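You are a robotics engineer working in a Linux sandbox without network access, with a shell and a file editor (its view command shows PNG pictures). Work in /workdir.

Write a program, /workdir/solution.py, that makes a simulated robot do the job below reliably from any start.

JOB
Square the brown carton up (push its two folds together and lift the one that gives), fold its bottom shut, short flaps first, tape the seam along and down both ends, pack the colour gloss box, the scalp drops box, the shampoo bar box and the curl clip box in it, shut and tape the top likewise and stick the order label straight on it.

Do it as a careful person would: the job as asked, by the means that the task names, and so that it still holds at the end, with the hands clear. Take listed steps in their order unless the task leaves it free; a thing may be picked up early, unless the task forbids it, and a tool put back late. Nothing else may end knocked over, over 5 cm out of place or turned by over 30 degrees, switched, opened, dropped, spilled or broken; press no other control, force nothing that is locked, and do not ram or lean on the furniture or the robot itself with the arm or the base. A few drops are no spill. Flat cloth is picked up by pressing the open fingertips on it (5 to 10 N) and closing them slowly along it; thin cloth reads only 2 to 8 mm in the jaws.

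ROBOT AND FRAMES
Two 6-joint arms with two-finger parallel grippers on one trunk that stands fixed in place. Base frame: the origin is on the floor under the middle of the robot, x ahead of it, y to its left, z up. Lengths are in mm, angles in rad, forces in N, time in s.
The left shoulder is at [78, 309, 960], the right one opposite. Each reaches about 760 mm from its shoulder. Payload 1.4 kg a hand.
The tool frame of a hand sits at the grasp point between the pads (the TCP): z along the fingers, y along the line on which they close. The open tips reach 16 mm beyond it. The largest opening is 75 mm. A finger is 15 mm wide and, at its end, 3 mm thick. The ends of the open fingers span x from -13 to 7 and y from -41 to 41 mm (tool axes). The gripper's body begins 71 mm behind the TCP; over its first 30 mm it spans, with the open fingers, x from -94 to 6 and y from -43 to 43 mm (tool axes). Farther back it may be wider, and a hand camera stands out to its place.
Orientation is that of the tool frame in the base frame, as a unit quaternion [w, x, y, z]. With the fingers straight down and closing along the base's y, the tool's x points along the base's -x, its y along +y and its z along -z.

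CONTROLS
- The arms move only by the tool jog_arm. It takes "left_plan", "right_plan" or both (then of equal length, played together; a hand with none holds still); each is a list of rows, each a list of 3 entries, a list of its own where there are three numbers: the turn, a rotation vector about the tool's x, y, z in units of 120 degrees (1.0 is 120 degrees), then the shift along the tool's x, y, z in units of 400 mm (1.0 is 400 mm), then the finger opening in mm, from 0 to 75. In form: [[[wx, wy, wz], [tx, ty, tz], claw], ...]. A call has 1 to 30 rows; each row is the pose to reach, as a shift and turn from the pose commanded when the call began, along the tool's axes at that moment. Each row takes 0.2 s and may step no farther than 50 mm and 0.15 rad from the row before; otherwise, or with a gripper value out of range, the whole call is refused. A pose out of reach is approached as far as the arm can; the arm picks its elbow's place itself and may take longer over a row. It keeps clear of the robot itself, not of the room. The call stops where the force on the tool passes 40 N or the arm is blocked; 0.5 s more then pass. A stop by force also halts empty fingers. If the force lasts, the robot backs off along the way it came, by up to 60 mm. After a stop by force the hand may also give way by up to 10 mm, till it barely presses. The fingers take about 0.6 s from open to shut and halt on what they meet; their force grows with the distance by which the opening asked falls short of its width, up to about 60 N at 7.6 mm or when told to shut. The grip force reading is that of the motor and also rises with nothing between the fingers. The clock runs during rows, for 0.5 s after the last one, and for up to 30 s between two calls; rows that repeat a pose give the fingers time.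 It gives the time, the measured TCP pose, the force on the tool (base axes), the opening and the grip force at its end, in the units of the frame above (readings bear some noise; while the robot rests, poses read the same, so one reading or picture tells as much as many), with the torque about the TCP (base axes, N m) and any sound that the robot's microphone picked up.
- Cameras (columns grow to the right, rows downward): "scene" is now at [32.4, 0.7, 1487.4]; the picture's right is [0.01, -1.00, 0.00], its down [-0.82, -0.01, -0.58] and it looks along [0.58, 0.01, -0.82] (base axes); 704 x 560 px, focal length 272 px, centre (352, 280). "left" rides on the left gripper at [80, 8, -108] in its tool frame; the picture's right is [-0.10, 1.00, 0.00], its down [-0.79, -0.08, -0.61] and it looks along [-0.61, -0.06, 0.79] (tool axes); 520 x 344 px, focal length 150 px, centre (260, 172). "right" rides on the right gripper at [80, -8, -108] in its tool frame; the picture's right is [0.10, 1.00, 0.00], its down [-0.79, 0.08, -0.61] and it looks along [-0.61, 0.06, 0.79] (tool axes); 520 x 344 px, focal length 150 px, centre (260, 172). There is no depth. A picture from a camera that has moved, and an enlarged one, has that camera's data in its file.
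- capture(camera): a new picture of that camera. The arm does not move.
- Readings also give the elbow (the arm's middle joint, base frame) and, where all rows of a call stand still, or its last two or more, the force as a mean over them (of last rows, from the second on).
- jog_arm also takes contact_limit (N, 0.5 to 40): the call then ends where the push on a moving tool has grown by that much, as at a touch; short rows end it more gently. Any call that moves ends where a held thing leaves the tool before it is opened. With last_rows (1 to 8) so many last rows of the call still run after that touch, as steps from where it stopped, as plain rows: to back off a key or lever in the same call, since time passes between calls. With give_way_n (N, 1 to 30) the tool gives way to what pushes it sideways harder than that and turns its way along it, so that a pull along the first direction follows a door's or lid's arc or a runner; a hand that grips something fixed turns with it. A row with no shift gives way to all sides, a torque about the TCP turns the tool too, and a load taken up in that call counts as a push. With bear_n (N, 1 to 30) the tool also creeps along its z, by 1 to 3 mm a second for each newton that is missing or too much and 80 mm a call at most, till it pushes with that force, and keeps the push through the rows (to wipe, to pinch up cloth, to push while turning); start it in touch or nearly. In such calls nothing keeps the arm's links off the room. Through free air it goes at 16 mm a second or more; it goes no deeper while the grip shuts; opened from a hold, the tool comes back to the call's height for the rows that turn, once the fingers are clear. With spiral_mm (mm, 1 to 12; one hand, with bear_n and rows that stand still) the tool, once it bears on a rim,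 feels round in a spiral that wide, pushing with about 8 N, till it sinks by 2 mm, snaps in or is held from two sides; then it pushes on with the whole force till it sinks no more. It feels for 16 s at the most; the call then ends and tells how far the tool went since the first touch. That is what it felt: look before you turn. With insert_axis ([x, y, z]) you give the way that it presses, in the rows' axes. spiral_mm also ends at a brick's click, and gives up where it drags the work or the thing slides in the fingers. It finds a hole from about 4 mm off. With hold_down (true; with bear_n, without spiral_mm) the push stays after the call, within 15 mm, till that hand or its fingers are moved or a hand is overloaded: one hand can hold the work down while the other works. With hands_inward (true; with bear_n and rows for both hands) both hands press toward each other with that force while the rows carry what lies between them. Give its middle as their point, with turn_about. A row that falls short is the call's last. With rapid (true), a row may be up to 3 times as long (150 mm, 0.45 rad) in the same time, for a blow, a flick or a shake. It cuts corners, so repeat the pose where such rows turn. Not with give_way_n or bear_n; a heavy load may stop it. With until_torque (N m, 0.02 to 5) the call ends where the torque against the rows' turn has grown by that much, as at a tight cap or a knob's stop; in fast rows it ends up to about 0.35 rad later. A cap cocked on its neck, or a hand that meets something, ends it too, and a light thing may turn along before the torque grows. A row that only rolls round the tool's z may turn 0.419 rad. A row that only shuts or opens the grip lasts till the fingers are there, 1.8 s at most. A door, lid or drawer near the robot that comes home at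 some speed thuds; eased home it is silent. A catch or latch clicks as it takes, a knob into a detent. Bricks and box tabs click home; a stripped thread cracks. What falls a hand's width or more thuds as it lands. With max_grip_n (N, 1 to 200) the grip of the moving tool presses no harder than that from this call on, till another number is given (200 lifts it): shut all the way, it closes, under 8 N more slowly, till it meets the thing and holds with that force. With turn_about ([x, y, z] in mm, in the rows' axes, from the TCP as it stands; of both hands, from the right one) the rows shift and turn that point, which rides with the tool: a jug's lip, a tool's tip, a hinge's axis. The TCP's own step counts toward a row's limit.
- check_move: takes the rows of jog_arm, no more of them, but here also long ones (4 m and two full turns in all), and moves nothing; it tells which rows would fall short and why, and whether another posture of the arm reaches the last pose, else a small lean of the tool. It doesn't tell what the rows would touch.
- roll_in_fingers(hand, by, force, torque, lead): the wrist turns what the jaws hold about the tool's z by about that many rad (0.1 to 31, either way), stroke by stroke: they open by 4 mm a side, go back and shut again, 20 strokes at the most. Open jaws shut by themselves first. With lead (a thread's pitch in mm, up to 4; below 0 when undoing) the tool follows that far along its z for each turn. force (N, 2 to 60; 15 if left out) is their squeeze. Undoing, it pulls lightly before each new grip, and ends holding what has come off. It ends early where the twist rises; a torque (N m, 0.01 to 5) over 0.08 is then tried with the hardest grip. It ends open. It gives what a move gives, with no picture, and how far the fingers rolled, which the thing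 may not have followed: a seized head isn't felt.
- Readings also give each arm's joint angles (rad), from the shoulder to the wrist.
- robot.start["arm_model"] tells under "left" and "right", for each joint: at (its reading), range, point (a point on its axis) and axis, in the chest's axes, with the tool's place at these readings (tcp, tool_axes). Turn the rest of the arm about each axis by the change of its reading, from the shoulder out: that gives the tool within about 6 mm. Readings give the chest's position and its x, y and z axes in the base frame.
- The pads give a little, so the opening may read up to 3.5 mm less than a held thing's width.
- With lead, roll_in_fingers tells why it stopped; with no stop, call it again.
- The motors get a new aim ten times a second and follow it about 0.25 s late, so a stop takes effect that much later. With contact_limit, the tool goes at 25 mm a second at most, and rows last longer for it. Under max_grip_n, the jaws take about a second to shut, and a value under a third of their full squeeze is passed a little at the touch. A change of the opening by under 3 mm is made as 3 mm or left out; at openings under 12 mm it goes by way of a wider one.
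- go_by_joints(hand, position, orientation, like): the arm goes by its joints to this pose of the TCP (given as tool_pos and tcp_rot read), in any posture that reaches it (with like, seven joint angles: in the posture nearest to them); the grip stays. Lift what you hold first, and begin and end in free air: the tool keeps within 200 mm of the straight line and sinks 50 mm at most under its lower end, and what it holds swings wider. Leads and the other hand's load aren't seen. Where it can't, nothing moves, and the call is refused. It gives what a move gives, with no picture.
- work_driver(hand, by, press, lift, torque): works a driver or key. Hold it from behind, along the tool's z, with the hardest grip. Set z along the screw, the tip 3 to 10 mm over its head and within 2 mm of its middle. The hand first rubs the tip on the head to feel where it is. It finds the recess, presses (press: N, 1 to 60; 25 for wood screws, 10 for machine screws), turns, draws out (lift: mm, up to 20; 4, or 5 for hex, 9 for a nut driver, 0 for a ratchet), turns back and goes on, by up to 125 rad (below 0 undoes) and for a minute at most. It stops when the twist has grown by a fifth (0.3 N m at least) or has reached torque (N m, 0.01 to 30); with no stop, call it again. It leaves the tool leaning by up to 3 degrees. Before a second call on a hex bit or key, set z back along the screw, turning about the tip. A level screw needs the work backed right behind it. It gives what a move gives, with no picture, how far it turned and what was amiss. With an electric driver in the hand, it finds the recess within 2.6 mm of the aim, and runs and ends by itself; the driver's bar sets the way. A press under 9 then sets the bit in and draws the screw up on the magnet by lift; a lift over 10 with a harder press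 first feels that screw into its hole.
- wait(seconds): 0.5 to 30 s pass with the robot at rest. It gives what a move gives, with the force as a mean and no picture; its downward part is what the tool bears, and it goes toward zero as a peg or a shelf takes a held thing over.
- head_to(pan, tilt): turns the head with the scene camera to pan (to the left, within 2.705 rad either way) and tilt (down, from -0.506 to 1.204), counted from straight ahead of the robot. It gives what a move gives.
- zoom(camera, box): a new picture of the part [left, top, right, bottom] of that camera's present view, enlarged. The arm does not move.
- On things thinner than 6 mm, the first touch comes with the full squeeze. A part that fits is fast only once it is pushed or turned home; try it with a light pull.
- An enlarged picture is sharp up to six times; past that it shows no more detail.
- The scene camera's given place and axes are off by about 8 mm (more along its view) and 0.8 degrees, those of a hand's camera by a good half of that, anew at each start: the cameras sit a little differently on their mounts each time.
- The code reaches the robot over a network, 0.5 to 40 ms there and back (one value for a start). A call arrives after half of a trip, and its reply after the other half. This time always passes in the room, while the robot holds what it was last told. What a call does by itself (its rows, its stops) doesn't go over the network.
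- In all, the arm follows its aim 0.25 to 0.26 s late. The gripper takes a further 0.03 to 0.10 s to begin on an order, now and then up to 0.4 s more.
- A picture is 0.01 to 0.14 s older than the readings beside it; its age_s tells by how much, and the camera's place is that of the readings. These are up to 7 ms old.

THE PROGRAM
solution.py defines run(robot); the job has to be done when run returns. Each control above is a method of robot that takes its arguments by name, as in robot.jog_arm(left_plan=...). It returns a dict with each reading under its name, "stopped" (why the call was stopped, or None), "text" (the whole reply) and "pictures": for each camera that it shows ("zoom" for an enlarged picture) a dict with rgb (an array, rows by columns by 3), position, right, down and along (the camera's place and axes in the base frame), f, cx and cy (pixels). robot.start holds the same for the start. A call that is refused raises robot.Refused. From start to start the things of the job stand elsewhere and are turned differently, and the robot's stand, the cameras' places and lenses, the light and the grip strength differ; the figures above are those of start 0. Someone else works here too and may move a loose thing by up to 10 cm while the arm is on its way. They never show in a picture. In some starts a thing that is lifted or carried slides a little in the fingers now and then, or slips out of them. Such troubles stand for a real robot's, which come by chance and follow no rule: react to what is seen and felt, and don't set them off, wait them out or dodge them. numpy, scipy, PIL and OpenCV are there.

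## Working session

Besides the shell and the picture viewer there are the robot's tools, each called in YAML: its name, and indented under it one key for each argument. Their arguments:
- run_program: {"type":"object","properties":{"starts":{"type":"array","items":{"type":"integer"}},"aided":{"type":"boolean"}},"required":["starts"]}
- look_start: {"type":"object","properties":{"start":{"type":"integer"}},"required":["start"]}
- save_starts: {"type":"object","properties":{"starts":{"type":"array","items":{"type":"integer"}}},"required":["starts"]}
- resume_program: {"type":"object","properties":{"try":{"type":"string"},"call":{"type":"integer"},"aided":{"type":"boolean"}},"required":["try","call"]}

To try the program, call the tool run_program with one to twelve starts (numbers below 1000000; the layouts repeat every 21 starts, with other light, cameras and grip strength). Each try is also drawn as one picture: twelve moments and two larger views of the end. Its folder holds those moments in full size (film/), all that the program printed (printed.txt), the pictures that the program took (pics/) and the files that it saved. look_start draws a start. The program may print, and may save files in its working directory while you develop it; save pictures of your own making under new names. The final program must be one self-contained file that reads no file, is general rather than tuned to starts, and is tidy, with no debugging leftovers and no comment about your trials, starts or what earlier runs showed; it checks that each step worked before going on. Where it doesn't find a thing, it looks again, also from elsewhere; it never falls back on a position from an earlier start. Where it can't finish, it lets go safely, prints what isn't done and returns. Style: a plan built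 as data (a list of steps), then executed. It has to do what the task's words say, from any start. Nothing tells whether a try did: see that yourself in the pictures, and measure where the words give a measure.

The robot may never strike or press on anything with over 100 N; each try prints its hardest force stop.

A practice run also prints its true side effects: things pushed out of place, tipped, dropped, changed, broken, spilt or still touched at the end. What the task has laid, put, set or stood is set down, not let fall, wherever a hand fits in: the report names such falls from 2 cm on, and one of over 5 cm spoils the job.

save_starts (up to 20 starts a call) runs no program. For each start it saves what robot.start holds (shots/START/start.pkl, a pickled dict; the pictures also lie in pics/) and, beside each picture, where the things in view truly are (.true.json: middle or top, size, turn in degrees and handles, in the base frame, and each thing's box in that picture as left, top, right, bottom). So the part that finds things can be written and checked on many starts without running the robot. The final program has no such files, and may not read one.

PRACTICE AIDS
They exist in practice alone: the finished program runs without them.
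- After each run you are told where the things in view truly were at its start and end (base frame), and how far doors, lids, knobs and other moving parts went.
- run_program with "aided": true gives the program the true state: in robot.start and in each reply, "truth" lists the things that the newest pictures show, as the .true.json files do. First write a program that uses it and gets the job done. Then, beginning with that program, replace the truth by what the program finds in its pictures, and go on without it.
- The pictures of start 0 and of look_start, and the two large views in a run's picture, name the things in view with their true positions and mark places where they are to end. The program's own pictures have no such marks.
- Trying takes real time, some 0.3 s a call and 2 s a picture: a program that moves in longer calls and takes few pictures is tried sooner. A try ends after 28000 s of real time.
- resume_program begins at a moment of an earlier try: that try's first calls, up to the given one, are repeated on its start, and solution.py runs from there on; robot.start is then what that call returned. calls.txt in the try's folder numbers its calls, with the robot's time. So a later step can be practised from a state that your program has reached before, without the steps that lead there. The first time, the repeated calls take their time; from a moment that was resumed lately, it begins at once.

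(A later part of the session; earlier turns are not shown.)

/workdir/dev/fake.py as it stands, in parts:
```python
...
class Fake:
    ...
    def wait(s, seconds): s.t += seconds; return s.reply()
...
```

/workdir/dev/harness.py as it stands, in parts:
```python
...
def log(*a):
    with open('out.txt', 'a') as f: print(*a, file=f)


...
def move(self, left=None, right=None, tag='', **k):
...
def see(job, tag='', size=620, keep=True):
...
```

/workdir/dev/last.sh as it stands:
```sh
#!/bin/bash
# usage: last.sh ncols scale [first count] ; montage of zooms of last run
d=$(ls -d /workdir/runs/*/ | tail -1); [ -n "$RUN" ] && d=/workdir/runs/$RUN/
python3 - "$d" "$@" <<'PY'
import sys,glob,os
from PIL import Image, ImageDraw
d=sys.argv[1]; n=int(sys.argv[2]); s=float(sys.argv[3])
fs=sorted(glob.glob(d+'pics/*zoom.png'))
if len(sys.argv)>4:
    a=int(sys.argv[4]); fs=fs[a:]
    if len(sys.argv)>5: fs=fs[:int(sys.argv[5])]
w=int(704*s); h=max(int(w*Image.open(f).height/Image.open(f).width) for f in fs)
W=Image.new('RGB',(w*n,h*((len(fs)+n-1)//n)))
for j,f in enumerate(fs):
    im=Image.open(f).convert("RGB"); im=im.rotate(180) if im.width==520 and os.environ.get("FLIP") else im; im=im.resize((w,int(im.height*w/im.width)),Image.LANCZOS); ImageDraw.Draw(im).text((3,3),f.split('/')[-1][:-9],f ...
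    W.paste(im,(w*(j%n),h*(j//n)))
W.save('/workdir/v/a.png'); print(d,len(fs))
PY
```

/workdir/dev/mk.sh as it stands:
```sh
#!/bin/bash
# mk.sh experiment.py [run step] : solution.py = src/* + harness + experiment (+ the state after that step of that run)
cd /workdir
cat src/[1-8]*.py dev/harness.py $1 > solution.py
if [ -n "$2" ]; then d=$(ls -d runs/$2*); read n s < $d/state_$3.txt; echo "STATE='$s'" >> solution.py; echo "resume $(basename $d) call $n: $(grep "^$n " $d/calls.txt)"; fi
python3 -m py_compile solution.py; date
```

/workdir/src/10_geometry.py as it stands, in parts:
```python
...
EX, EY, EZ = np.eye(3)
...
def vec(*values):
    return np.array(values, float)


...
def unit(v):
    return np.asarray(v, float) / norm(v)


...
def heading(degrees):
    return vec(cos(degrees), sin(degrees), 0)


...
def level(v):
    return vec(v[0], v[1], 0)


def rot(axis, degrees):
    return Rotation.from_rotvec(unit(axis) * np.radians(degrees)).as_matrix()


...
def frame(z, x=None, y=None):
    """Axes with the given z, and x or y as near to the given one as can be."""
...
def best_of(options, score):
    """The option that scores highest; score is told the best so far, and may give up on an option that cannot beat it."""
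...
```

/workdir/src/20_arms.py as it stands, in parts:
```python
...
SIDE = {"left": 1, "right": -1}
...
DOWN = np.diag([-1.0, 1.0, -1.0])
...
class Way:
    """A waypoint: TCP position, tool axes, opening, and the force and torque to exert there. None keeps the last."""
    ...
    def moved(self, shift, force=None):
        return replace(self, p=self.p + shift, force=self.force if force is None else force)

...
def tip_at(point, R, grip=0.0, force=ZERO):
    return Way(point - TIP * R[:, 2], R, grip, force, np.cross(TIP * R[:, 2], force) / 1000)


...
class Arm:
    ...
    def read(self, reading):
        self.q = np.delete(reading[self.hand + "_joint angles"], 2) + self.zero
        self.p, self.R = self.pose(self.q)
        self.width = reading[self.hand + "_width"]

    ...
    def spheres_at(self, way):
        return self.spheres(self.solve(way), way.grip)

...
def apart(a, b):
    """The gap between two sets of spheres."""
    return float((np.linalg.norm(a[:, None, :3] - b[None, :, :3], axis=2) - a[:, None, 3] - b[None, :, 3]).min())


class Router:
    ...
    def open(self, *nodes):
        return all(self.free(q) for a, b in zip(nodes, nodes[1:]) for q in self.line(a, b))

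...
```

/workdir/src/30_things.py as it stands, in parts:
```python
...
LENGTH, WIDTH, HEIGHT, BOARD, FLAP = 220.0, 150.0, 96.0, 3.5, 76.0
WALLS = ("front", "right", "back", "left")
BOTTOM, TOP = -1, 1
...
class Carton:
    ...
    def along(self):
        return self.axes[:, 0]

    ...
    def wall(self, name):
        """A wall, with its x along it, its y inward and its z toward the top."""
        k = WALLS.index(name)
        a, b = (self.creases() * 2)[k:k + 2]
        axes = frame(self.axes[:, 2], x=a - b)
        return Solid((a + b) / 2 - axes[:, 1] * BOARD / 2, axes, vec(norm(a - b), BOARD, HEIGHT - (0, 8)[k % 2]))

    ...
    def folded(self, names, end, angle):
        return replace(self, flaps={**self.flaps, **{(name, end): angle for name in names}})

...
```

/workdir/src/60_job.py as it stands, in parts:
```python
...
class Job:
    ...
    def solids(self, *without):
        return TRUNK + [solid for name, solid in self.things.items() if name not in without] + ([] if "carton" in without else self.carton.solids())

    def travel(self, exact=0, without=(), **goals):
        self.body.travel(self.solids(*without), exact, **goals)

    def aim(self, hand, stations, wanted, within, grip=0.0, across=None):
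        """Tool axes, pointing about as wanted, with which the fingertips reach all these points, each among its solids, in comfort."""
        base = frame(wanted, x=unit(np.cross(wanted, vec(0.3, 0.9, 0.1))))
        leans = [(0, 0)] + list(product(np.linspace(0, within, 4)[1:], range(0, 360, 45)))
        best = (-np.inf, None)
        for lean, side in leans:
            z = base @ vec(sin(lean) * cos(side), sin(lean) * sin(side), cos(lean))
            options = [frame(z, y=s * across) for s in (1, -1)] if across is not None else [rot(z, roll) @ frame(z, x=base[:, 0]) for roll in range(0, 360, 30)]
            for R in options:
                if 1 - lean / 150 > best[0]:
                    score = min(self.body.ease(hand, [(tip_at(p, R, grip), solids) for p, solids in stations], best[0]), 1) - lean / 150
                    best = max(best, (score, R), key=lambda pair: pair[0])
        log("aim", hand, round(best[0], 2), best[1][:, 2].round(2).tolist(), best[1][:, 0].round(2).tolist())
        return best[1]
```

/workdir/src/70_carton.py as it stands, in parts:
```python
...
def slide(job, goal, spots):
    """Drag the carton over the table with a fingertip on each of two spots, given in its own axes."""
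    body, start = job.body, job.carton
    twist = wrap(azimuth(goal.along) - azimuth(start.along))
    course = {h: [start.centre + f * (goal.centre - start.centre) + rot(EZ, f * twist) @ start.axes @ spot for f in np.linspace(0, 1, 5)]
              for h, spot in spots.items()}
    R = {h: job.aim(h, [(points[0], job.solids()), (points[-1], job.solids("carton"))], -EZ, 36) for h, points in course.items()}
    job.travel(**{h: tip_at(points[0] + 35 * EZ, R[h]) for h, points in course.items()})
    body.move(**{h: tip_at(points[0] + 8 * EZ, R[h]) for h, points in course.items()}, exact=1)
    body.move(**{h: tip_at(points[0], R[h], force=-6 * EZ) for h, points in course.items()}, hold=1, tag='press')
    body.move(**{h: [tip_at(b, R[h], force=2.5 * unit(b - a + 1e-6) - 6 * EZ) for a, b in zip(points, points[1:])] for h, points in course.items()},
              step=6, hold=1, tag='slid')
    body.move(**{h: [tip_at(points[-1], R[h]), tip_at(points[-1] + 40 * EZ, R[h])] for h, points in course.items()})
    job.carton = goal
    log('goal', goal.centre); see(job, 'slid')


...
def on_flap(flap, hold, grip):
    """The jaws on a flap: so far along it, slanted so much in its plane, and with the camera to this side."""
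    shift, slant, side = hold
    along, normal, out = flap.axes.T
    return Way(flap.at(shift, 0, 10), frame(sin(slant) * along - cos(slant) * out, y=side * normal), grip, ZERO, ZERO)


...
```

```bash
cd /workdir && cat $(ls -d runs/*/ | tail -1)out.txt; dev/last.sh 3 0.6 1
```

```text
aim left 0.67 [0.18, -0.6, -0.78] [-0.07, 0.79, -0.61]
aim right 0.5 [0.06, 0.07, -1.0] [0.21, -0.98, -0.05]
  near #72 t=126.0 l tip=[416.3 -27.2 970.1] e=[-0.3  1.  -0.9] re=[0.1 0.2 0.1] w=0.0
  near #72 t=126.0 r tip=[ 482.2 -271.1  971.8] e=[ 1.  -0.3  0.9] re=[ 0.  -0.2 -0.1] w=0.0
  fold #73 t=127.6 l tip=[422.5 -44.1 969.9] e=[ 0.8  3.3 -0.8] re=[0.7 0.2 0.4] w=0.0
  fold #73 t=127.6 r tip=[ 477.1 -253.9  971.3] e=[ 1.  -2.4  0.4] re=[-0.3 -0.4 -0.5] w=0.0
  SEE folding (0, 10) #74 c=[ 447.5 -145.4  864. ] psi=104.7 up=[0. 0.] ang=89.3 bb=-1 fb=-0 lb=10 lt=-0 rb=12 rt=-0 err=0.7
  fold #75 t=129.2 l tip=[425.3 -66.5 962.9] e=[-1.6  1.4 -1.9] re=[ 0.5  0.5 -0.1] w=0.0
  fold #75 t=129.2 r tip=[ 469.4 -228.8  960.9] e=[-1.2  2.1 -4. ] re=[-0.   0.2  0.2] w=0.0
  SEE folding (20, 30) #76 c=[ 447.2 -145.8  864. ] psi=104.6 up=[0.1 0. ] ang=89.3 bb=-1 fb=-0 lb=30 lt=-0 rb=34 rt=-0 err=0.4
  fold #77 t=131.3 l tip=[431.5 -89.6 939.6] e=[-1.6  2.3 -3.9] re=[ 0.5  0.8 -0. ] w=0.0
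  fold #77 t=131.3 r tip=[ 462.  -208.6  943. ] e=[-2.3 -1.6 -0.5] re=[ 0.2  0.4 -0.2] w=0.0
  SEE folding (45, 60) #78 c=[ 447.  -145.5  864. ] psi=104.5 up=[-0.  0.] ang=89.3 bb=-1 fb=-0 lb=62 lt=-0 rb=60 rt=-0 err=0.5
  fold #79 t=133.3 l tip=[431.5 -90.9 906.1] e=[-4.2 11.1 -6.3] re=[2.  1.8 0.5] w=0.0
  fold #79 t=133.3 r tip=[ 460.  -205.5  906.3] e=[-1.4 -8.8 -6.3] re=[-0.7  1.  -0.8] w=0.0
  SEE folding (75, 90) #80 c=[ 447.  -145.5  864. ] psi=104.5 up=[-0.  0.] ang=89.3 bb=-1 fb=-0 lb=98 lt=-0 rb=98 rt=-0 err=0.5
  fold #81 t=135.4 l tip=[429.2 -86.1 871.3] e=[-5.  10.1 -9. ] re=[1.7 1.9 0.6] w=0.0
  fold #81 t=135.4 r tip=[ 460.8 -213.5  877.7] e=[ -2.3 -10.6  -2.8] re=[-1.9  0.6 -1. ] w=0.0
  SEE folding (105, 120) #82 c=[ 447.  -145.5  864. ] psi=104.5 up=[-0.  0.] ang=89.3 bb=-1 fb=-0 lb=134 lt=-0 rb=133 rt=-0 err=0.5
  back #84 t=140.6 l tip=[433.6 -93.6 898.4] e=[-2.1  8.3 -3.1] re=[1.3 1.4 0.6] w=0.0
  back #84 t=140.6 r tip=[ 465.1 -206.9  903.2] e=[ 3.2 -9.9  1.5] re=[-1.1 -0.4 -1.1] w=0.0
  SEE back (110, 100) #85 c=[ 450. -151.  864.] psi=105.1 up=[ 0. -0.] ang=88.3 bb=-1 fb=-0 lb=111 lt=-0 rb=104 rt=-0 err=0.3
  back #86 t=142.4 l tip=[435.9 -93.6 926.2] e=[ 0.8  5.4 -2.6] re=[0.5 0.5 0.4] w=0.0
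  back #86 t=142.4 r tip=[ 466.9 -208.1  931.2] e=[ 4.1 -8.1  2.3] re=[-0.7 -0.9 -1.1] w=0.0
  SEE back (90, 75) #87 c=[ 450. -151.  864.] psi=105.1 up=[ 0. -0.] ang=88.2 bb=-1 fb=-0 lb=78 lt=-0 rb=77 rt=-0 err=0.3
  back #88 t=144.4 l tip=[430.9 -81.2 954.5] e=[ 0.3  0.1 -1.4] re=[ 0.  -0.   0.5] w=0.0
  back #88 t=144.4 r tip=[ 467.5 -216.9  958.9] e=[0.3 0.7 3.1] re=[-0.2 -0.3  0.1] w=0.0
  SEE back (60, 45) #89 c=[ 450. -151.  864.] psi=105.1 up=[ 0. -0.] ang=88.2 bb=-1 fb=-0 lb=78 lt=-0 rb=77 rt=-0 err=0.3
== short done #89 t=144.4 cpu=0.9
  SEE later #91 c=[ 450. -151.  864.] psi=105.1 up=[ 0. -0.] ang=88.2 bb=-1 fb=-0 lb=78 lt=-0 rb=77 rt=-0 err=0.3
== look done #91 t=155.0 cpu=0.1
/workdir/runs/037_start12/ 9
```

View /workdir/v/a.png

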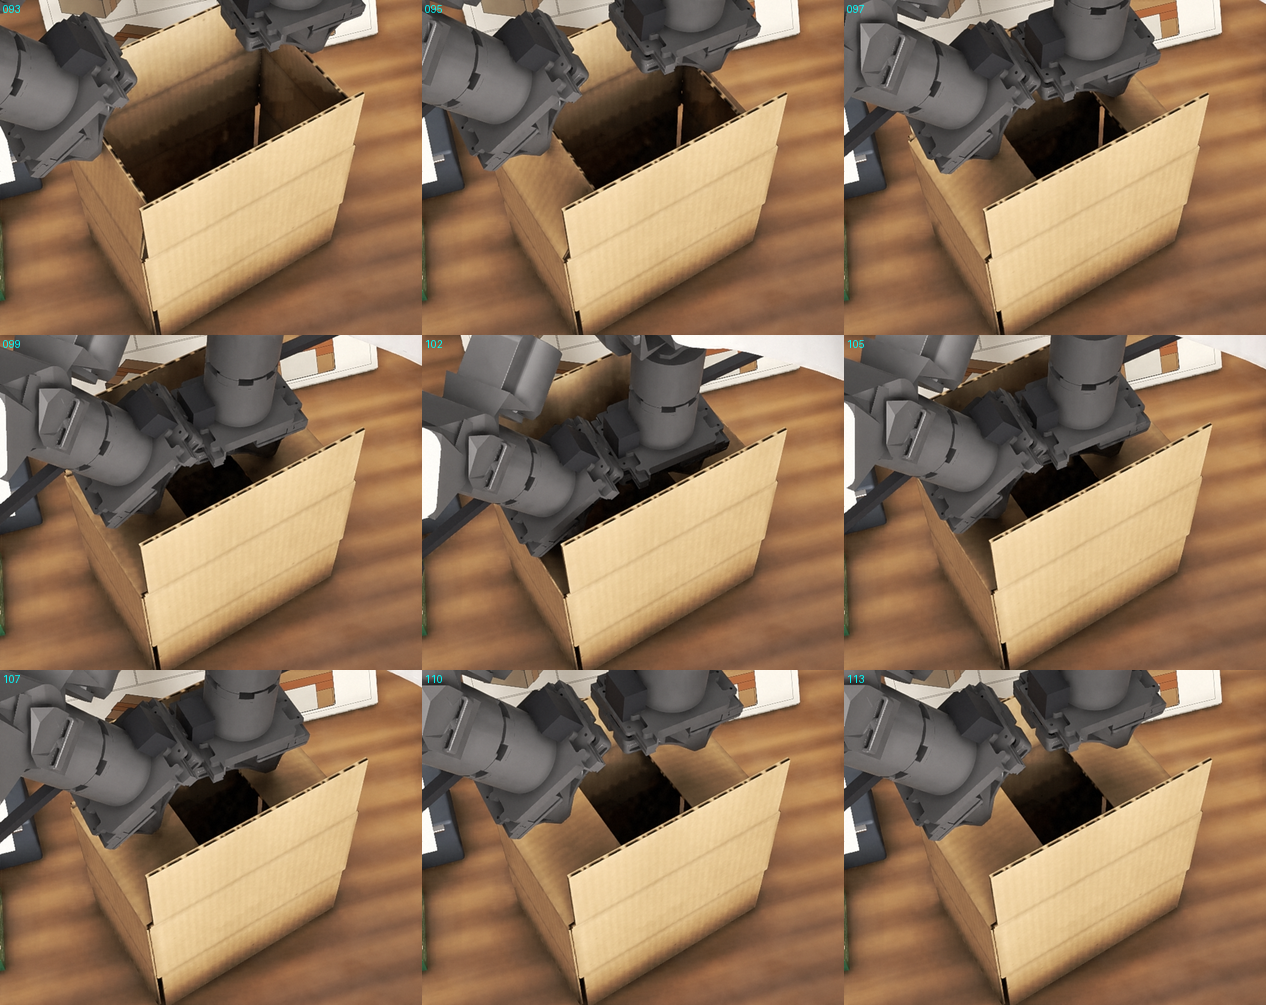

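```bash
cd /workdir
cat dev/e12.py dev/e13b.py; ls v | head -60; ls runs/022_start12/pics | head -30
```

```text
def gunpose(roller,d,p,tau,ug):
    p=np.radians(p); t=np.radians(tau)
    u=-d*np.cos(p)-EZ*np.sin(p); w=-d*np.sin(p)+EZ*np.cos(p); n=np.cross(u,w)
    return roller-(141.5-ug)*u+32.5*w, frame(-n*np.cos(t)+u*np.sin(t),y=-w)
def run(robot):
    b=Bot(robot)
    b.head(-0.5,0.9)
    b.swing('left',V(330,250,950),DOWN)
    tau,ug=20,-50
    u=rot(EZ,10)@EX; w=np.cross(EZ,u); G=V(464,-536,765)+ug*u-17.5*w
    u=rot(EZ,22)@EX; w=np.cross(EZ,u); t=np.radians(tau); R=frame(-EZ*np.cos(t)+u*np.sin(t),y=-w)
    b.swing('right',G+V(0,0,130),R)
    b.move(right=Way(G+V(0,0,50),R,75),exact=1)
    b.move(right=Way(G,R,75),exact=2,tag='down')
    b.zoom(G,400); b.tell('gun'); b.zoom(b.right.p,200,'right')
    b.move(right=Way(grip=0),hold=3,tag='shut')
    b.zoom(G,400); b.tell('gun'); b.zoom(b.right.p,200,'right')
    b.move(right=Way(G+V(0,0,100)),step=10,hold=2,tag='lift'); P(b.right.wrench(),b.last['right_torque'])
    b.zoom(G+V(0,0,100),400); b.tell('gun')
    b.move(right=Way(G+V(0,0,70)),step=10,hold=2,tag='lower'); P(b.right.wrench(),b.last['right_torque'])
    d=rot(EZ,100)@EX
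    p,R=gunpose(V(440,-370,860),d,50,tau,ug)
    b.move(right=[Way(G+V(0,0,200)),Way(p,R)],step=20,turn=4,hold=2,tag='posed'); P(b.right.wrench(),b.last['right_torque'])
    b.zoom(p,600); b.tell('gun'); b.cap('right')
def gunway(roller,d,p,F=V(0,0,0),tau=20,ug=-50):
    p=np.radians(p); t=np.radians(tau)
    u=-d*np.cos(p)-EZ*np.sin(p); w=-d*np.sin(p)+EZ*np.cos(p); n=np.cross(u,w)
    tcp=roller-(141.5-ug)*u+32.5*w
    return Way(tcp, frame(-n*np.cos(t)+u*np.sin(t),y=-w),force=F,torque=np.cross(roller-tcp,F)/1000)
def run(robot):
    b=Bot(robot); b.restore(STATE)
    d=rot(EZ,95)@EX
    S=V(450,-385,752+12)
    def see(s):
        b.zoom(S+d*(s-20)+V(0,0,10),220,'left'); P(b.thing('red tape gun'))
    b.move(right=gunway(S+V(0,0,25),d,60),step=10,exact=1)
    b.move(right=gunway(S,d,60,V(0,0,-6)),step=5,hold=2,tag='down')
    b.move(right=gunway(S+25*d,d,60,V(0,1,-6)),step=5,hold=2,tag='6N'); see(25)
    b.move(right=gunway(S+25*d,d,60,V(0,1,-14)),step=5,hold=2,tag='14N')
    b.move(right=gunway(S+50*d,d,60,V(0,2,-14)),step=5,hold=2,tag='14N'); see(50)
    b.move(right=gunway(S+50*d,d,95,V(0,0,-10)),step=5,turn=3,hold=2,tag='95'); see(50)
    b.move(right=gunway(S+75*d,d,95,V(0,1,-10)),step=5,turn=3,hold=2,tag='95'); see(75)
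    b.move(right=gunway(S+75*d,d,30,V(0,0,-6)),step=5,turn=3,hold=2,tag='30'); see(75)
    b.move(right=gunway(S+100*d,d,30,V(0,1,-6)),step=5,turn=3,hold=2,tag='30'); see(100)
34.png
36.png
a.png
b.png
lay.png
ov0.png
ov12.png
ov18.png
ov6.png
r1.py
048_left.json
048_left.png
049_zoom.json
049_zoom.png
052_left.json
052_left.png
053_zoom.json
053_zoom.png
056_left.json
056_left.png
057_zoom.json
057_zoom.png
059_left.json
059_left.png
060_zoom.json
060_zoom.png
064_left.json
064_left.png
065_zoom.json
065_zoom.png
067_left.json
067_left.png
068_zoom.json
068_zoom.png
```

```bash
cd /workdir && ls runs/019_start12/pics runs/021_start12/pics runs/002_start1/pics runs/003_start11/pics | grep -v json | tr '\n' ' '; RUN=019_start12 dev/last.sh 3 0.7
```

```text
runs/002_start1/pics: 000_left.png 000_right.png 000_scene.png  runs/003_start11/pics: 000_left.png 000_right.png 000_scene.png  runs/019_start12/pics: 000_left.png 000_right.png 000_scene.png 011_scene.png 012_zoom.png 013_right.png 014_zoom.png 016_zoom.png 017_right.png 018_zoom.png 020_zoom.png  runs/021_start12/pics: 042_left.png 043_zoom.png 046_left.png 047_zoom.png 049_left.png 050_zoom.png 052_left.png 053_zoom.png 056_left.png 057_zoom.png 059_left.png 060_zoom.png 062_left.png 063_zoom.png 066_left.png 067_zoom.png /workdir/runs/019_start12/ 5
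```

View /workdir/v/a.png

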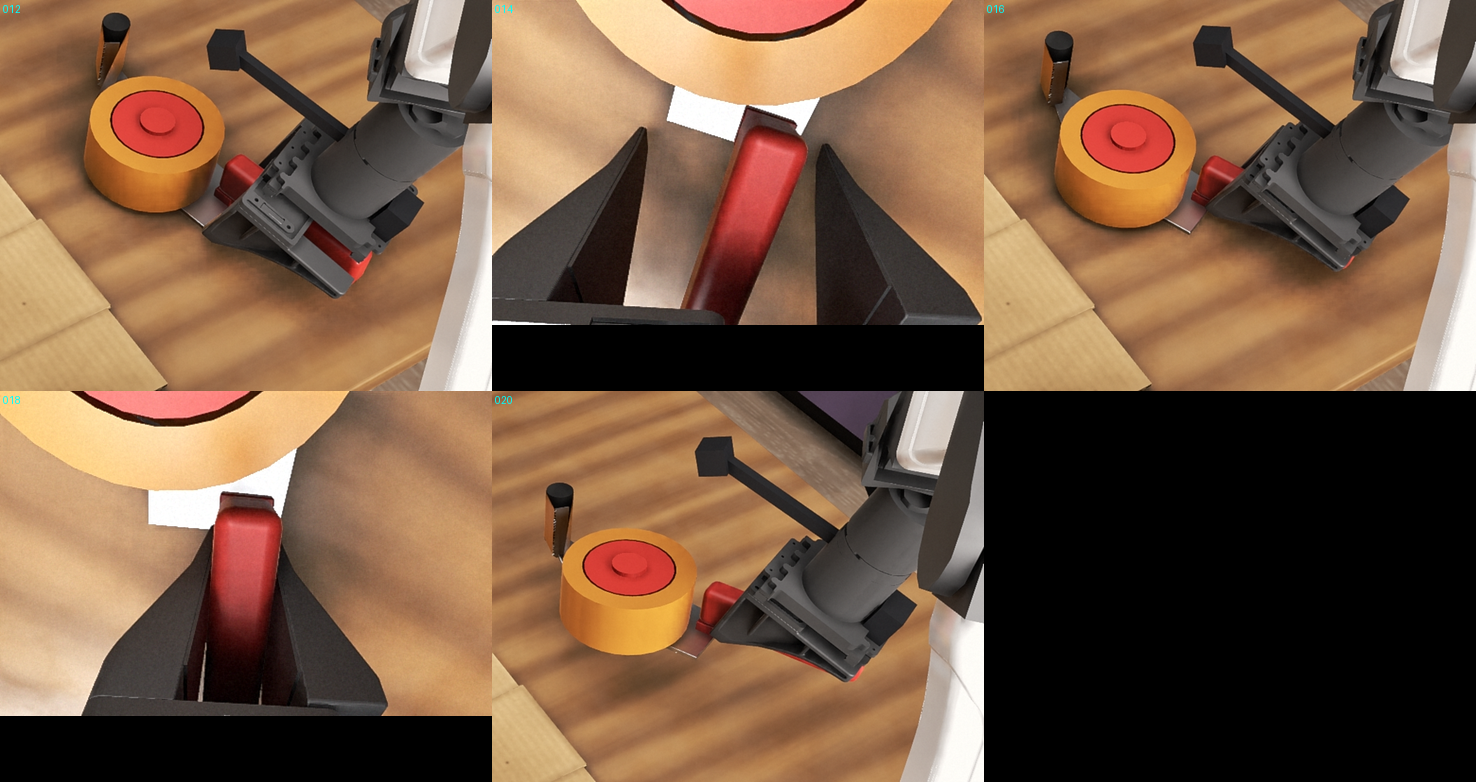

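```bash
cd /workdir && for r in 004_start11 005_start11 006_start11; do ls runs/$r/pics | grep png | tr '\n' ' '; echo; done; RUN=004_start11 dev/last.sh 3 0.75
```

```text
000_left.png 000_right.png 000_scene.png 004_scene.png 005_zoom.png 006_zoom.png 007_zoom.png 008_zoom.png 
000_left.png 000_right.png 000_scene.png 003_scene.png 004_zoom.png 005_zoom.png 006_zoom.png 007_zoom.png 010_right.png 011_zoom.png 012_zoom.png 016_right.png 017_zoom.png 018_zoom.png 023_right.png 024_zoom.png 025_zoom.png 028_right.png 029_zoom.png 030_zoom.png 
000_left.png 000_right.png 000_scene.png 003_scene.png 
/workdir/runs/004_start11/ 4
```

View /workdir/v/a.png

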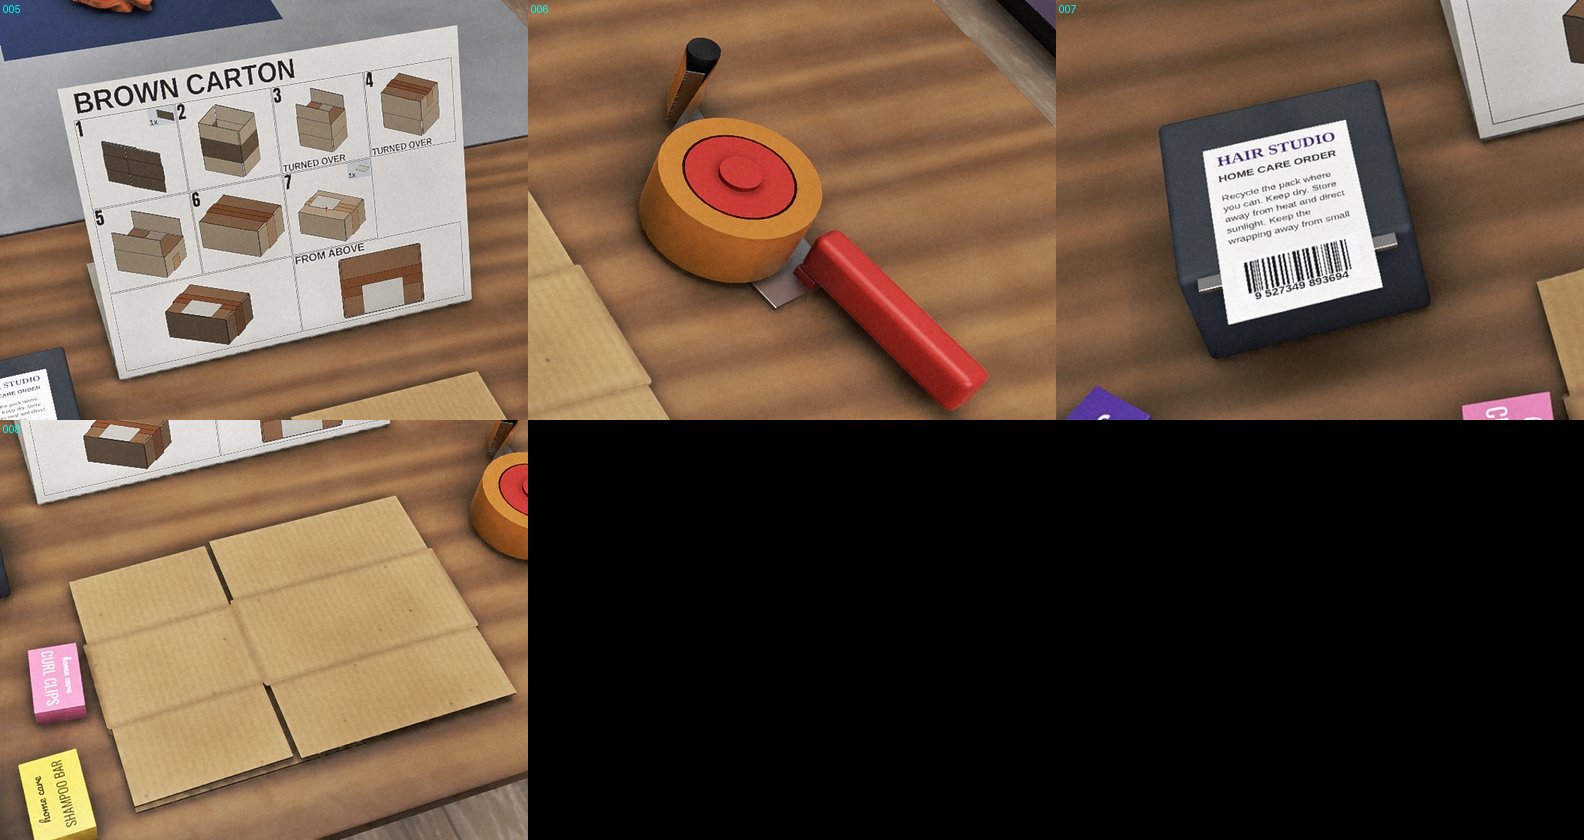

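```bash
cd /workdir && RUN=005_start11 dev/last.sh 4 0.65 2
```

```text
/workdir/runs/005_start11/ 10
```

View /workdir/v/a.png

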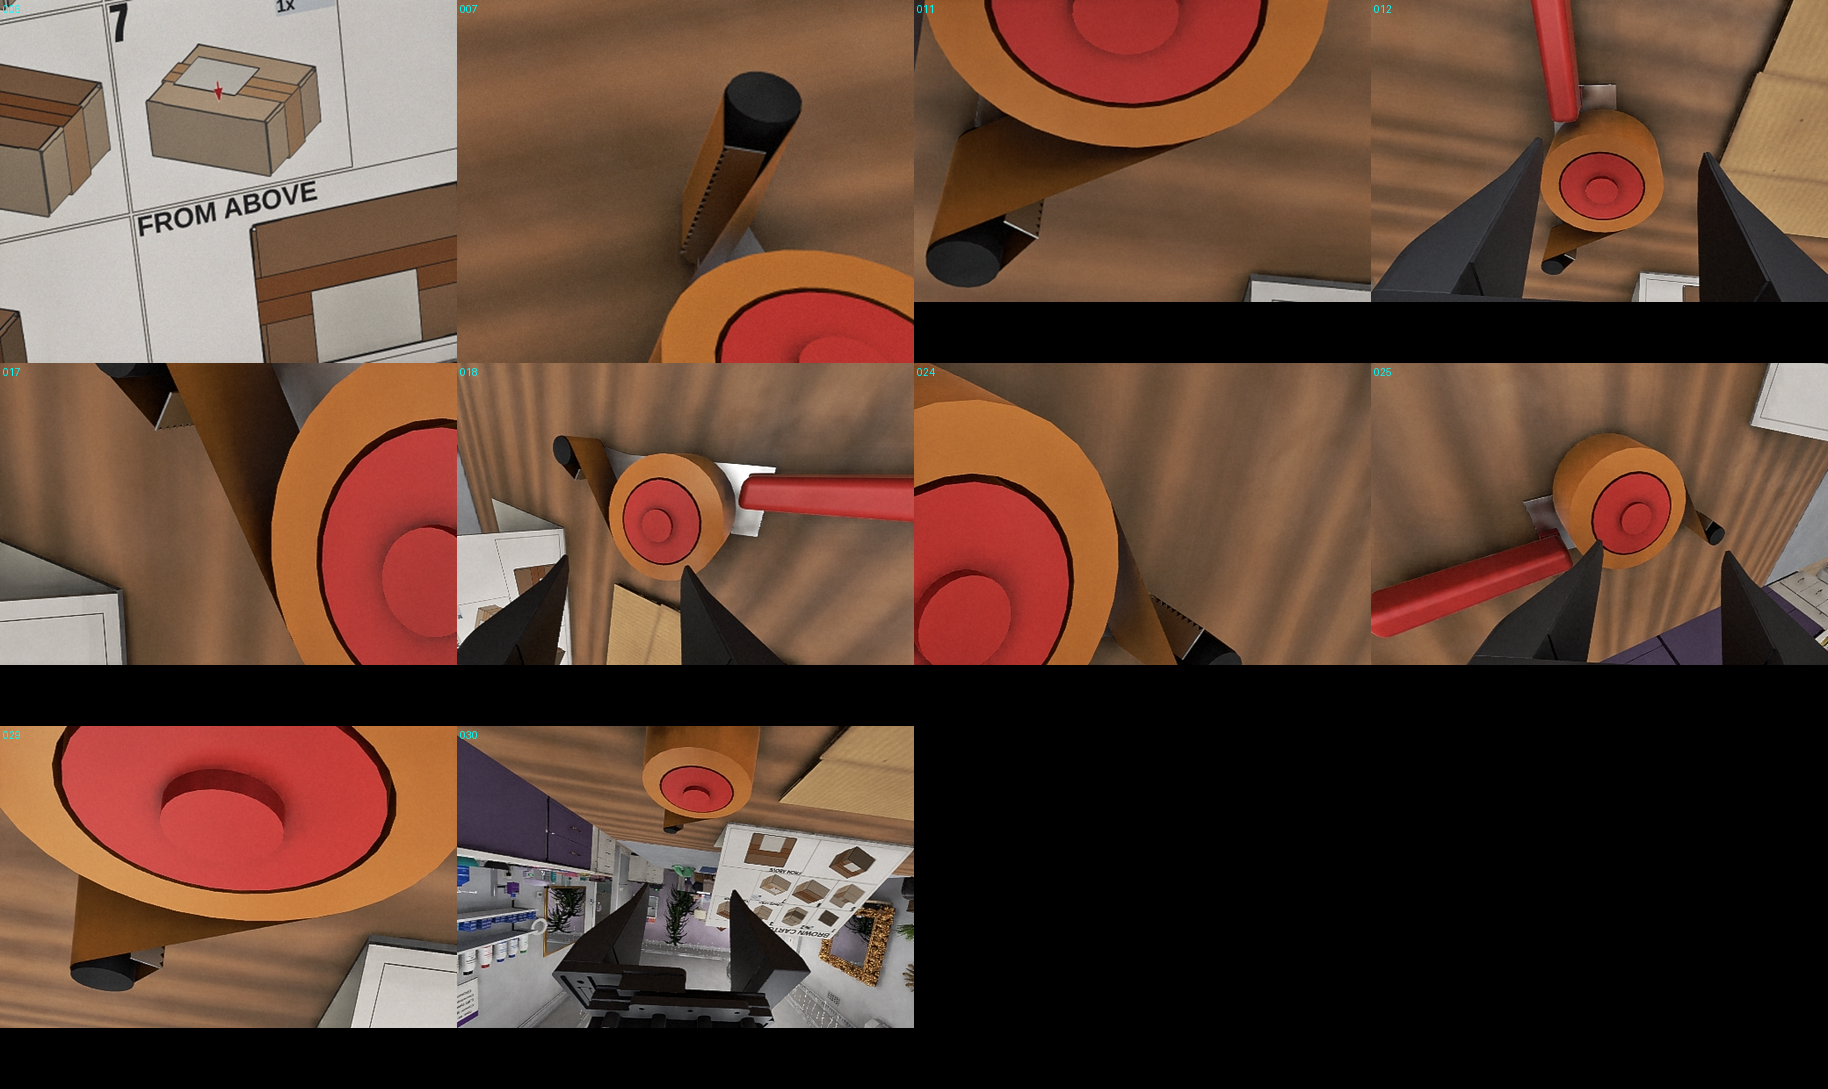

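```bash
cd /workdir && python3 - <<'E'
s=open('src/60_job.py').read()
a=s.index('    def aim(')
s=s[:a]+'''    def aims(self, hand, stations, options):
        """Of these tool axes, the ones that the arm takes most easily; stations gives the waypoints for each, among their solids."""
        eases = [(min(self.body.ease(hand, stations(R), 0.0), 1.0) - R[2, 2] / 20, R) for R in options]
        return sorted(eases, key=lambda pair: -pair[0])

    def aim(self, hand, stations, options):
        ease, R = self.aims(hand, stations, options)[0]
        log("aim", hand, round(ease, 2), R[:, 2].round(2).tolist(), R[:, 0].round(2).tolist())
        return R

    def aim_both(self, stations, options, together=slice(None)):
        """Tool axes for each hand, such that the hands also keep apart at the stations that they take together."""
        ranked = {h: [(ease, R, [self.body.arms[h].spheres_at(way)[6:] for way, _ in stations(h, R)[together]])
                      for ease, R in self.aims(h, lambda R: stations(h, R), options)[:60]] for h in SIDE}

        def score(pair, high):
            ease = min(pair[0][0], pair[1][0])
            return ease if ease <= high else min(ease, *(apart(a, b) / 25 for a, b in zip(pair[0][2], pair[1][2])))

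        pair, ease = best_of(product(*ranked.values()), score)
        log("aim both", round(ease, 2), [(round(e, 2), R[:, 2].round(2).tolist(), R[:, 0].round(2).tolist()) for e, R, _ in pair])
        return {h: choice[1] for h, choice in zip(SIDE, pair)}


@lru_cache(maxsize=None)
def downward(most):
    """Tool axes that lean by up to so much from straight down, to all sides and at every roll."""
    leans = [(0, 0)] + [(lean, side) for lean in range(12, most + 1, 12) for side in np.linspace(0, 360, 6 + lean // 4, endpoint=False)]
    return [rot(heading(side + 90), -lean) @ rot(EZ, roll) @ DOWN for lean, side in leans for roll in range(0, 360, 30)]


def astride(across, leans=range(-60, 61, 5)):
    """Tool axes that close along this level line, at any lean."""
    return [frame(rot(across, lean) @ -EZ, y=side * across) for lean in leans for side in (1, -1)]


'''
open('src/60_job.py','w').write(s)
s=open('src/70_carton.py').read()
s=s.replace('''    R = {h: job.aim(h, [(points[0], job.solids()), (points[-1], job.solids("carton"))], -EZ, 36) for h, points in course.items()}
''','''    among = job.solids(), job.solids("carton")
    R = job.aim_both(lambda h, axes: [(tip_at(course[h][k], axes), among[k]) for k in (0, -1)], downward(36))
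''')
open('src/70_carton.py','w').write(s)
E
cat > src/72_flaps.py <<'E'
def pressing(carton, name, end, angle, R, push):
    """The fingertips near the edge of a flap's outer face at this angle; a push under 0 is a gap of so many mm."""
    point = carton.on_flap(name, end, angle, 63, 3 + max(-push, 0))
    normal = unit(point - carton.on_flap(name, end, angle, 63, 100))
    return tip_at(point, R, force=max(push, 0) * np.clip(angle / 25, 0, 1) * normal)


def fold_pair(job, names, end, angle, force):
    """Fold two facing flaps at once, one with each hand, so that their pushes balance."""
    body, carton = job.body, job.carton
    names = dict(zip(SIDE, sorted(names, key=lambda name: -carton.wall(name).centre[1])))
    among = {a: job.solids("carton") + carton.folded(names.values(), end, a).solids() for a in (0, 45, 90, angle)}
    R = job.aim_both(lambda h, axes: [(pressing(carton, names[h], end, a, axes, 0), solids) for a, solids in among.items()], downward(60))

    def both(angles, push):
        return {h: [pressing(carton, names[h], end, a, R[h], push) for a in angles] for h in names}

    job.travel(exact=1, **{h: pressing(carton, names[h], end, 0, R[h], -22) for h in names})
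    body.move(**both([0], -9), exact=2, tag='near')
    for angles in ((0, 10, 20, 30), (45, 60), (75, angle)):
        body.move(**both(angles, force), step=8, hold=1, tag='fold')
        see(job, f'folding {angles}', 420, keep=False)
    body.wait(3)
    body.move(**both((75, 60, 45), 0), step=10)
    body.move(**both([40], -10), step=10, tag='back')
    see(job, 'back', 420)


def on_seam(carton, end, along, above=0.0, aside=0.0):
    """A point on the shut end of the carton, so far from its middle toward the robot's left and away from it."""
    d = seam_way(carton)
    return carton.centre + along * d + aside * np.cross(d, EZ) + ((HEIGHT + BOARD) / 2 + above) * EZ


def seam_way(carton):
    return unit(level(carton.along)) * np.sign(carton.along[1])


def hold_shut(job, end, force):
    body, carton = job.body, job.carton
    shut = carton.folded(WALLS, end, 90)
    among = job.solids("carton") + shut.solids()
    R = job.aim("left", lambda axes: [(tip_at(on_seam(carton, end, 65, above), axes, 44), among) for above in (0, 60)], astride(np.cross(seam_way(carton), EZ)))
    job.travel(exact=1, left=tip_at(on_seam(carton, end, 65, 62), R, 50))
    body.move(left=[tip_at(on_seam(carton, end, 65, 38), R, 50), tip_at(on_seam(carton, end, 65, 15), R, 44, -0.7 * force * EZ), tip_at(on_seam(carton, end, 65, 1), R, 40, -force * EZ)],
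              step=6, hold=2, tag='shut')
    see(job, 'held', 420)
E
cat > dev/x5.py <<'E'
def up(job):
    b=job.body; b.move(**{h:a.goal.moved(-30*a.R[:,2]) for h,a in b.arms.items()})
def park(job):
    job.travel(right=Way(vec(300, -520, 960), rot(EZ, -45) @ DOWN))
STEPS=[('look',None),('up',up),('long',fold_pair,('front','back'),BOTTOM,90,6),('park',park),('hold',hold_shut,BOTTOM,12)]
E
dev/mk.sh dev/x5.py 037 look && python3 dev/fake.py | grep -v "tip="
```

```text
resume 037_start12 call 91: 91 155.1 s zoom
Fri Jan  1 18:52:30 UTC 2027
== up done #92 t=0.7 cpu=0.0
aim both 0.71 [(np.float64(0.85), [0.57, -0.48, -0.67], [-0.81, -0.16, -0.57]), (np.float64(1.05), [0.2, 0.35, -0.91], [-0.52, 0.83, 0.2])]
  !! reach  left -0.1
== long done #102 t=24.0 cpu=2.1
== park done #103 t=28.5 cpu=0.1
aim left 1.04 [0.15, -0.55, -0.82] [-0.21, 0.79, -0.57]
== hold done #105 t=35.5 cpu=0.1
```

resume_program:
  try: "037_start12"
  call: 91
  aided: true

```text
start 12: the program ran to its end; ended at 168 s after 4 calls; force stops 0; side effects: po carton back bottom is still touched; picture: runs/038_start12/film.png
truly, at the start (base frame, mm): brown carton middle [440.0, -145.0, 742.0], turned -90.0 degrees; colour gloss box middle [359.0, 245.0, 758.0], turned 14.0 degrees; brown carton inside top [398.0, -145.0, 818.0], turned -90.0 degrees; scalp drops box middle [491.0, 96.0, 758.0], turned 84.0 degrees; shampoo bar box middle [310.0, 81.0, 755.0], turned -53.0 degrees; curl clip box middle [533.0, 201.0, 752.0], turned -28.0 degrees; order label middle [590.0, 80.0, 815.0], turned -90.0 degrees; brown carton left bottom flap middle [358.0, -110.0, 748.0], turned to 0.0 degrees (shut 90.0, open 0.0); brown carton front bottom flap middle [354.0,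 -145.0, 742.0], turned to 0.0 degrees (shut 90.0, open 0.0); brown carton left wall middle [440.0, -110.0, 748.0], turned to 2.0 degrees (shut 90.0, open 0.0); brown carton back bottom flap middle [354.0, -295.0, 751.0], turned to 0.0 degrees (shut 90.0, open 0.0); brown carton left top flap middle [522.0, -110.0, 748.0], turned to 0.0 degrees (shut 90.0, open 0.0); brown carton front top flap middle [526.0, -145.0, 742.0], turned to 0.0 degrees (shut 90.0, open 0.0); brown carton back wall middle [440.0, -295.0, 751.0], turned to 178.0 degrees (shut 90.0, open 0.0); brown carton back top flap middle [526.0, -295.0, 751.0], turned to 0.0 degrees (shut 90.0, open 0.0); label feeder middle [616.0, 80.0, 777.0], turned -90.0 degrees
truly, at the end (base frame, mm): brown carton middle [368.0, -172.0, 864.0], turned -73.0 degrees; colour gloss box middle [359.0, 245.0, 758.0], turned 14.0 degrees; brown carton inside top [441.0, -150.0, 906.0], turned -73.0 degrees; scalp drops box middle [491.0, 96.0, 758.0], turned 84.0 degrees; shampoo bar box middle [310.0, 81.0, 755.0], turned -53.0 degrees; curl clip box middle [533.0, 201.0, 752.0], turned -28.0 degrees; order label middle [590.0, 80.0, 815.0], turned -90.0 degrees; brown carton back bottom flap middle [515.0, -134.0, 950.0], turned to 2.0 degrees (shut 90.0, open 0.0); brown carton front bottom flap middle [368.0, -172.0, 950.0], turned to -0.0 degrees (shut 90.0, open 0.0); brown carton back wall middle [517.0, -133.0, 864.0], turned to 92.3 degrees (shut 90.0, open 0.0); brown carton left bottom flap middle [420.0, -81.0, 916.0], turned to 78.0 degrees (shut 90.0, open 0.0); brown carton right bottom flap middle [465.0, -224.0, 917.0], turned to 77.1 degrees (shut 90.0, open 0.0); brown carton back top flap middle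 [517.0, -133.0, 778.0], turned to -0.0 degrees (shut 90.0, open 0.0); brown carton left wall middle [411.0, -45.0, 864.0], turned to 87.7 degrees (shut 90.0, open 0.0); brown carton right wall middle [474.0, -260.0, 864.0], turned to 87.7 degrees (shut 90.0, open 0.0); brown carton front top flap middle [369.0, -171.0, 778.0], turned to 1.4 degrees (shut 90.0, open 0.0)
truly, parts that move: brown carton left bottom flap turns from 90 (shut) to 0 (open) degrees: 0 at the start, 0 to 134.9 on the way, 78 at the end; brown carton front bottom flap turns from 90 (shut) to 0 (open) degrees: 0 at the start, 0 to 0 on the way, -0 at the end; brown carton left wall turns from 90 (shut) to 0 (open) degrees: 2 at the start, 2 to 89.7 on the way, 87.7 at the end; brown carton back bottom flap turns from 90 (shut) to 0 (open) degrees: 0 at the start, -0.8 to 2 on the way, 2 at the end; brown carton left top flap turns from 90 (shut) to 0 (open) degrees: 0 at the start, 0 to 0 on the way, -0 at the end; brown carton front top flap turns from 90 (shut) to 0 (open) degrees: 0 at the start, 0 to 1.4 on the way, 1.4 at the end; brown carton back wall turns from 90 (shut) to 0 (open) degrees: 178 at the start, 90.3 to 178 on the way, 92.3 at the end; brown carton back top flap turns from 90 (shut) to 0 (open) degrees: 0 at the start, 0 to 0.1 on the way, -0 at the end
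failed in long
```

```bash
cd /workdir && cat $(ls -d runs/*/ | tail -1)out.txt; dev/last.sh 3 0.6 -5
```

```text
== up done #92 t=155.8 cpu=0.0
aim both 0.71 [(np.float64(0.85), [0.57, -0.48, -0.67], [-0.81, -0.16, -0.57]), (np.float64(1.05), [0.2, 0.35, -0.91], [-0.52, 0.83, 0.2])]
  !! reach  left -0.1
Traceback (most recent call last):
  File "solution.py", line 964, in run
    step(job, *args)
    ~~~~^^^^^^^^^^^^
  File "solution.py", line 794, in fold_pair
    job.travel(exact=1, **{h: pressing(carton, names[h], end, 0, R[h], -22) for h in names})
    ~~~~~~~~~~^^^^^^^^^^^^^^^^^^^^^^^^^^^^^^^^^^^^^^^^^^^^^^^^^^^^^^^^^^^^^^^^^^^^^^^^^^^^^^
  File "solution.py", line 606, in travel
    self.body.travel(self.solids(*without), exact, **goals)
    ~~~~~~~~~~~~~~~~^^^^^^^^^^^^^^^^^^^^^^^^^^^^^^^^^^^^^^^
  File "solution.py", line 495, in travel
    return self.follow(paths, goals, exact)
           ~~~~~~~~~~~^^^^^^^^^^^^^^^^^^^^^
  File "solution.py", line 482, in follow
    raise Failed("an arm was held up on its way")
<run_path>.Failed: an arm was held up on its way

/workdir/runs/038_start12/ 1
```

View /workdir/v/a.png

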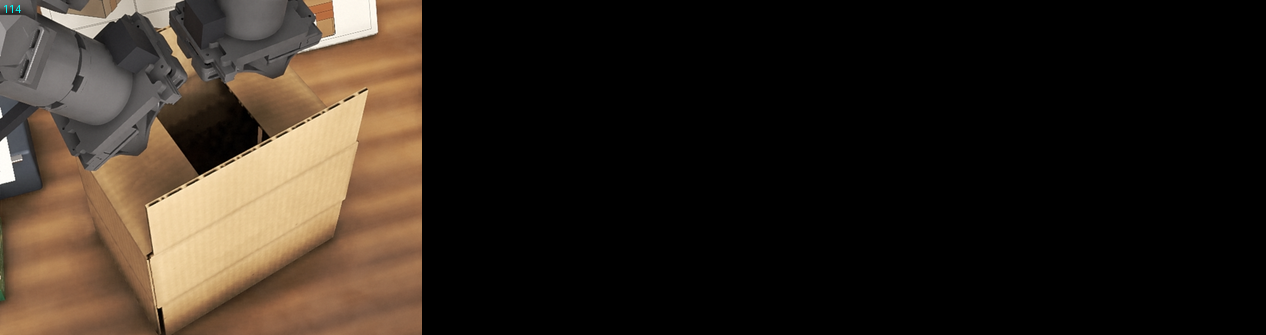

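```bash
cd /workdir && python3 - <<'E'
s=open('src/72_flaps.py').read()
s=s.replace("[(pressing(carton, names[h], end, a, axes, 0), solids) for a, solids in among.items()]","[(pressing(carton, names[h], end, a, axes, 0 if a else -22), solids) for a, solids in among.items()]")
open('src/72_flaps.py','w').write(s)
E
dev/mk.sh dev/x5.py 037 look && python3 dev/fake.py | grep -v "tip="
```

```text
resume 037_start12 call 91: 91 155.1 s zoom
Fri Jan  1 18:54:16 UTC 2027
== up done #92 t=0.7 cpu=0.0
aim both 0.63 [(np.float64(0.63), [0.57, -0.48, -0.67], [-0.78, -0.57, -0.25]), (np.float64(1.05), [0.2, 0.35, -0.91], [-0.52, 0.83, 0.2])]
== long done #101 t=22.5 cpu=2.0
== park done #102 t=27.0 cpu=0.1
aim left 1.04 [0.15, -0.55, -0.82] [-0.21, 0.79, -0.57]
== hold done #104 t=35.8 cpu=0.1
```

resume_program:
  try: "037_start12"
  call: 91
  aided: true

```text
start 12: the program ran to its end; ended at 199 s after 22 calls; force stops 0; side effects: po carton left bottom is still touched; po carton back bottom is still touched; picture: runs/039_start12/film.png
truly, at the start (base frame, mm): brown carton middle [440.0, -145.0, 742.0], turned -90.0 degrees; colour gloss box middle [359.0, 245.0, 758.0], turned 14.0 degrees; brown carton inside top [398.0, -145.0, 818.0], turned -90.0 degrees; scalp drops box middle [491.0, 96.0, 758.0], turned 84.0 degrees; shampoo bar box middle [310.0, 81.0, 755.0], turned -53.0 degrees; curl clip box middle [533.0, 201.0, 752.0], turned -28.0 degrees; order label middle [590.0, 80.0, 815.0], turned -90.0 degrees; brown carton left bottom flap middle [358.0, -110.0, 748.0], turned to 0.0 degrees (shut 90.0, open 0.0); brown carton front bottom flap middle [354.0, -145.0, 742.0], turned to 0.0 degrees (shut 90.0, open 0.0);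 brown carton left wall middle [440.0, -110.0, 748.0], turned to 2.0 degrees (shut 90.0, open 0.0); brown carton back bottom flap middle [354.0, -295.0, 751.0], turned to 0.0 degrees (shut 90.0, open 0.0); brown carton left top flap middle [522.0, -110.0, 748.0], turned to 0.0 degrees (shut 90.0, open 0.0); brown carton front top flap middle [526.0, -145.0, 742.0], turned to 0.0 degrees (shut 90.0, open 0.0); brown carton back wall middle [440.0, -295.0, 751.0], turned to 178.0 degrees (shut 90.0, open 0.0); brown carton back top flap middle [526.0, -295.0, 751.0], turned to 0.0 degrees (shut 90.0, open 0.0); label feeder middle [616.0, 80.0, 777.0], turned -90.0 degrees
truly, at the end (base frame, mm): brown carton middle [313.0, -131.0, 880.0], turned -88.0 degrees; colour gloss box middle [359.0, 245.0, 758.0], turned 14.0 degrees; brown carton inside top [393.0, -127.0, 915.0], turned -88.0 degrees; scalp drops box middle [491.0, 96.0, 758.0], turned 84.0 degrees; shampoo bar box middle [310.0, 81.0, 755.0], turned -53.0 degrees; curl clip box middle [533.0, 201.0, 752.0], turned -28.0 degrees; order label middle [590.0, 80.0, 815.0], turned -90.0 degrees; brown carton left bottom flap middle [388.0, -52.0, 894.0], turned to 120.8 degrees (shut 90.0, open 0.0); brown carton left wall middle [386.0, -20.0, 868.0], turned to 87.9 degrees (shut 90.0, open 0.0); brown carton back wall middle [466.0, -132.0, 867.0], turned to 92.1 degrees (shut 90.0, open 0.0); brown carton back bottom flap middle [471.0, -128.0, 953.0], turned to 2.8 degrees (shut 90.0, open 0.0); brown carton front bottom flap middle [323.0, -127.0, 965.0], turned to 3.9 degrees (shut 90.0, open 0.0); brown carton left top flap middle [379.0, -24.0, 786.0], turned to -0.0 degrees (shut 90.0, open 0.0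); brown carton right bottom flap middle [398.0, -204.0, 930.0], turned to 76.9 degrees (shut 90.0, open 0.0); brown carton back top flap middle [454.0, -137.0, 782.0], turned to 7.9 degrees (shut 90.0, open 0.0); brown carton front top flap middle [304.0, -136.0, 794.0], turned to -2.9 degrees (shut 90.0, open 0.0)
truly, parts that move: brown carton left bottom flap turns from 90 (shut) to 0 (open) degrees: 0 at the start, 0 to 120.8 on the way, 120.8 at the end; brown carton front bottom flap turns from 90 (shut) to 0 (open) degrees: 0 at the start, 0 to 17.2 on the way, 3.9 at the end; brown carton left wall turns from 90 (shut) to 0 (open) degrees: 2 at the start, 2 to 89.9 on the way, 87.9 at the end; brown carton back bottom flap turns from 90 (shut) to 0 (open) degrees: 0 at the start, -0.8 to 17.1 on the way, 2.8 at the end; brown carton left top flap turns from 90 (shut) to 0 (open) degrees: 0 at the start, 0 to 0 on the way, -0 at the end; brown carton front top flap turns from 90 (shut) to 0 (open) degrees: 0 at the start, -17.4 to 1 on the way, -2.9 at the end; brown carton back wall turns from 90 (shut) to 0 (open) degrees: 178 at the start, 90.1 to 178 on the way, 92.1 at the end; brown carton back top flap turns from 90 (shut) to 0 (open) degrees: 0 at the start, 0 to 19 on the way, 7.9 at the end
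```

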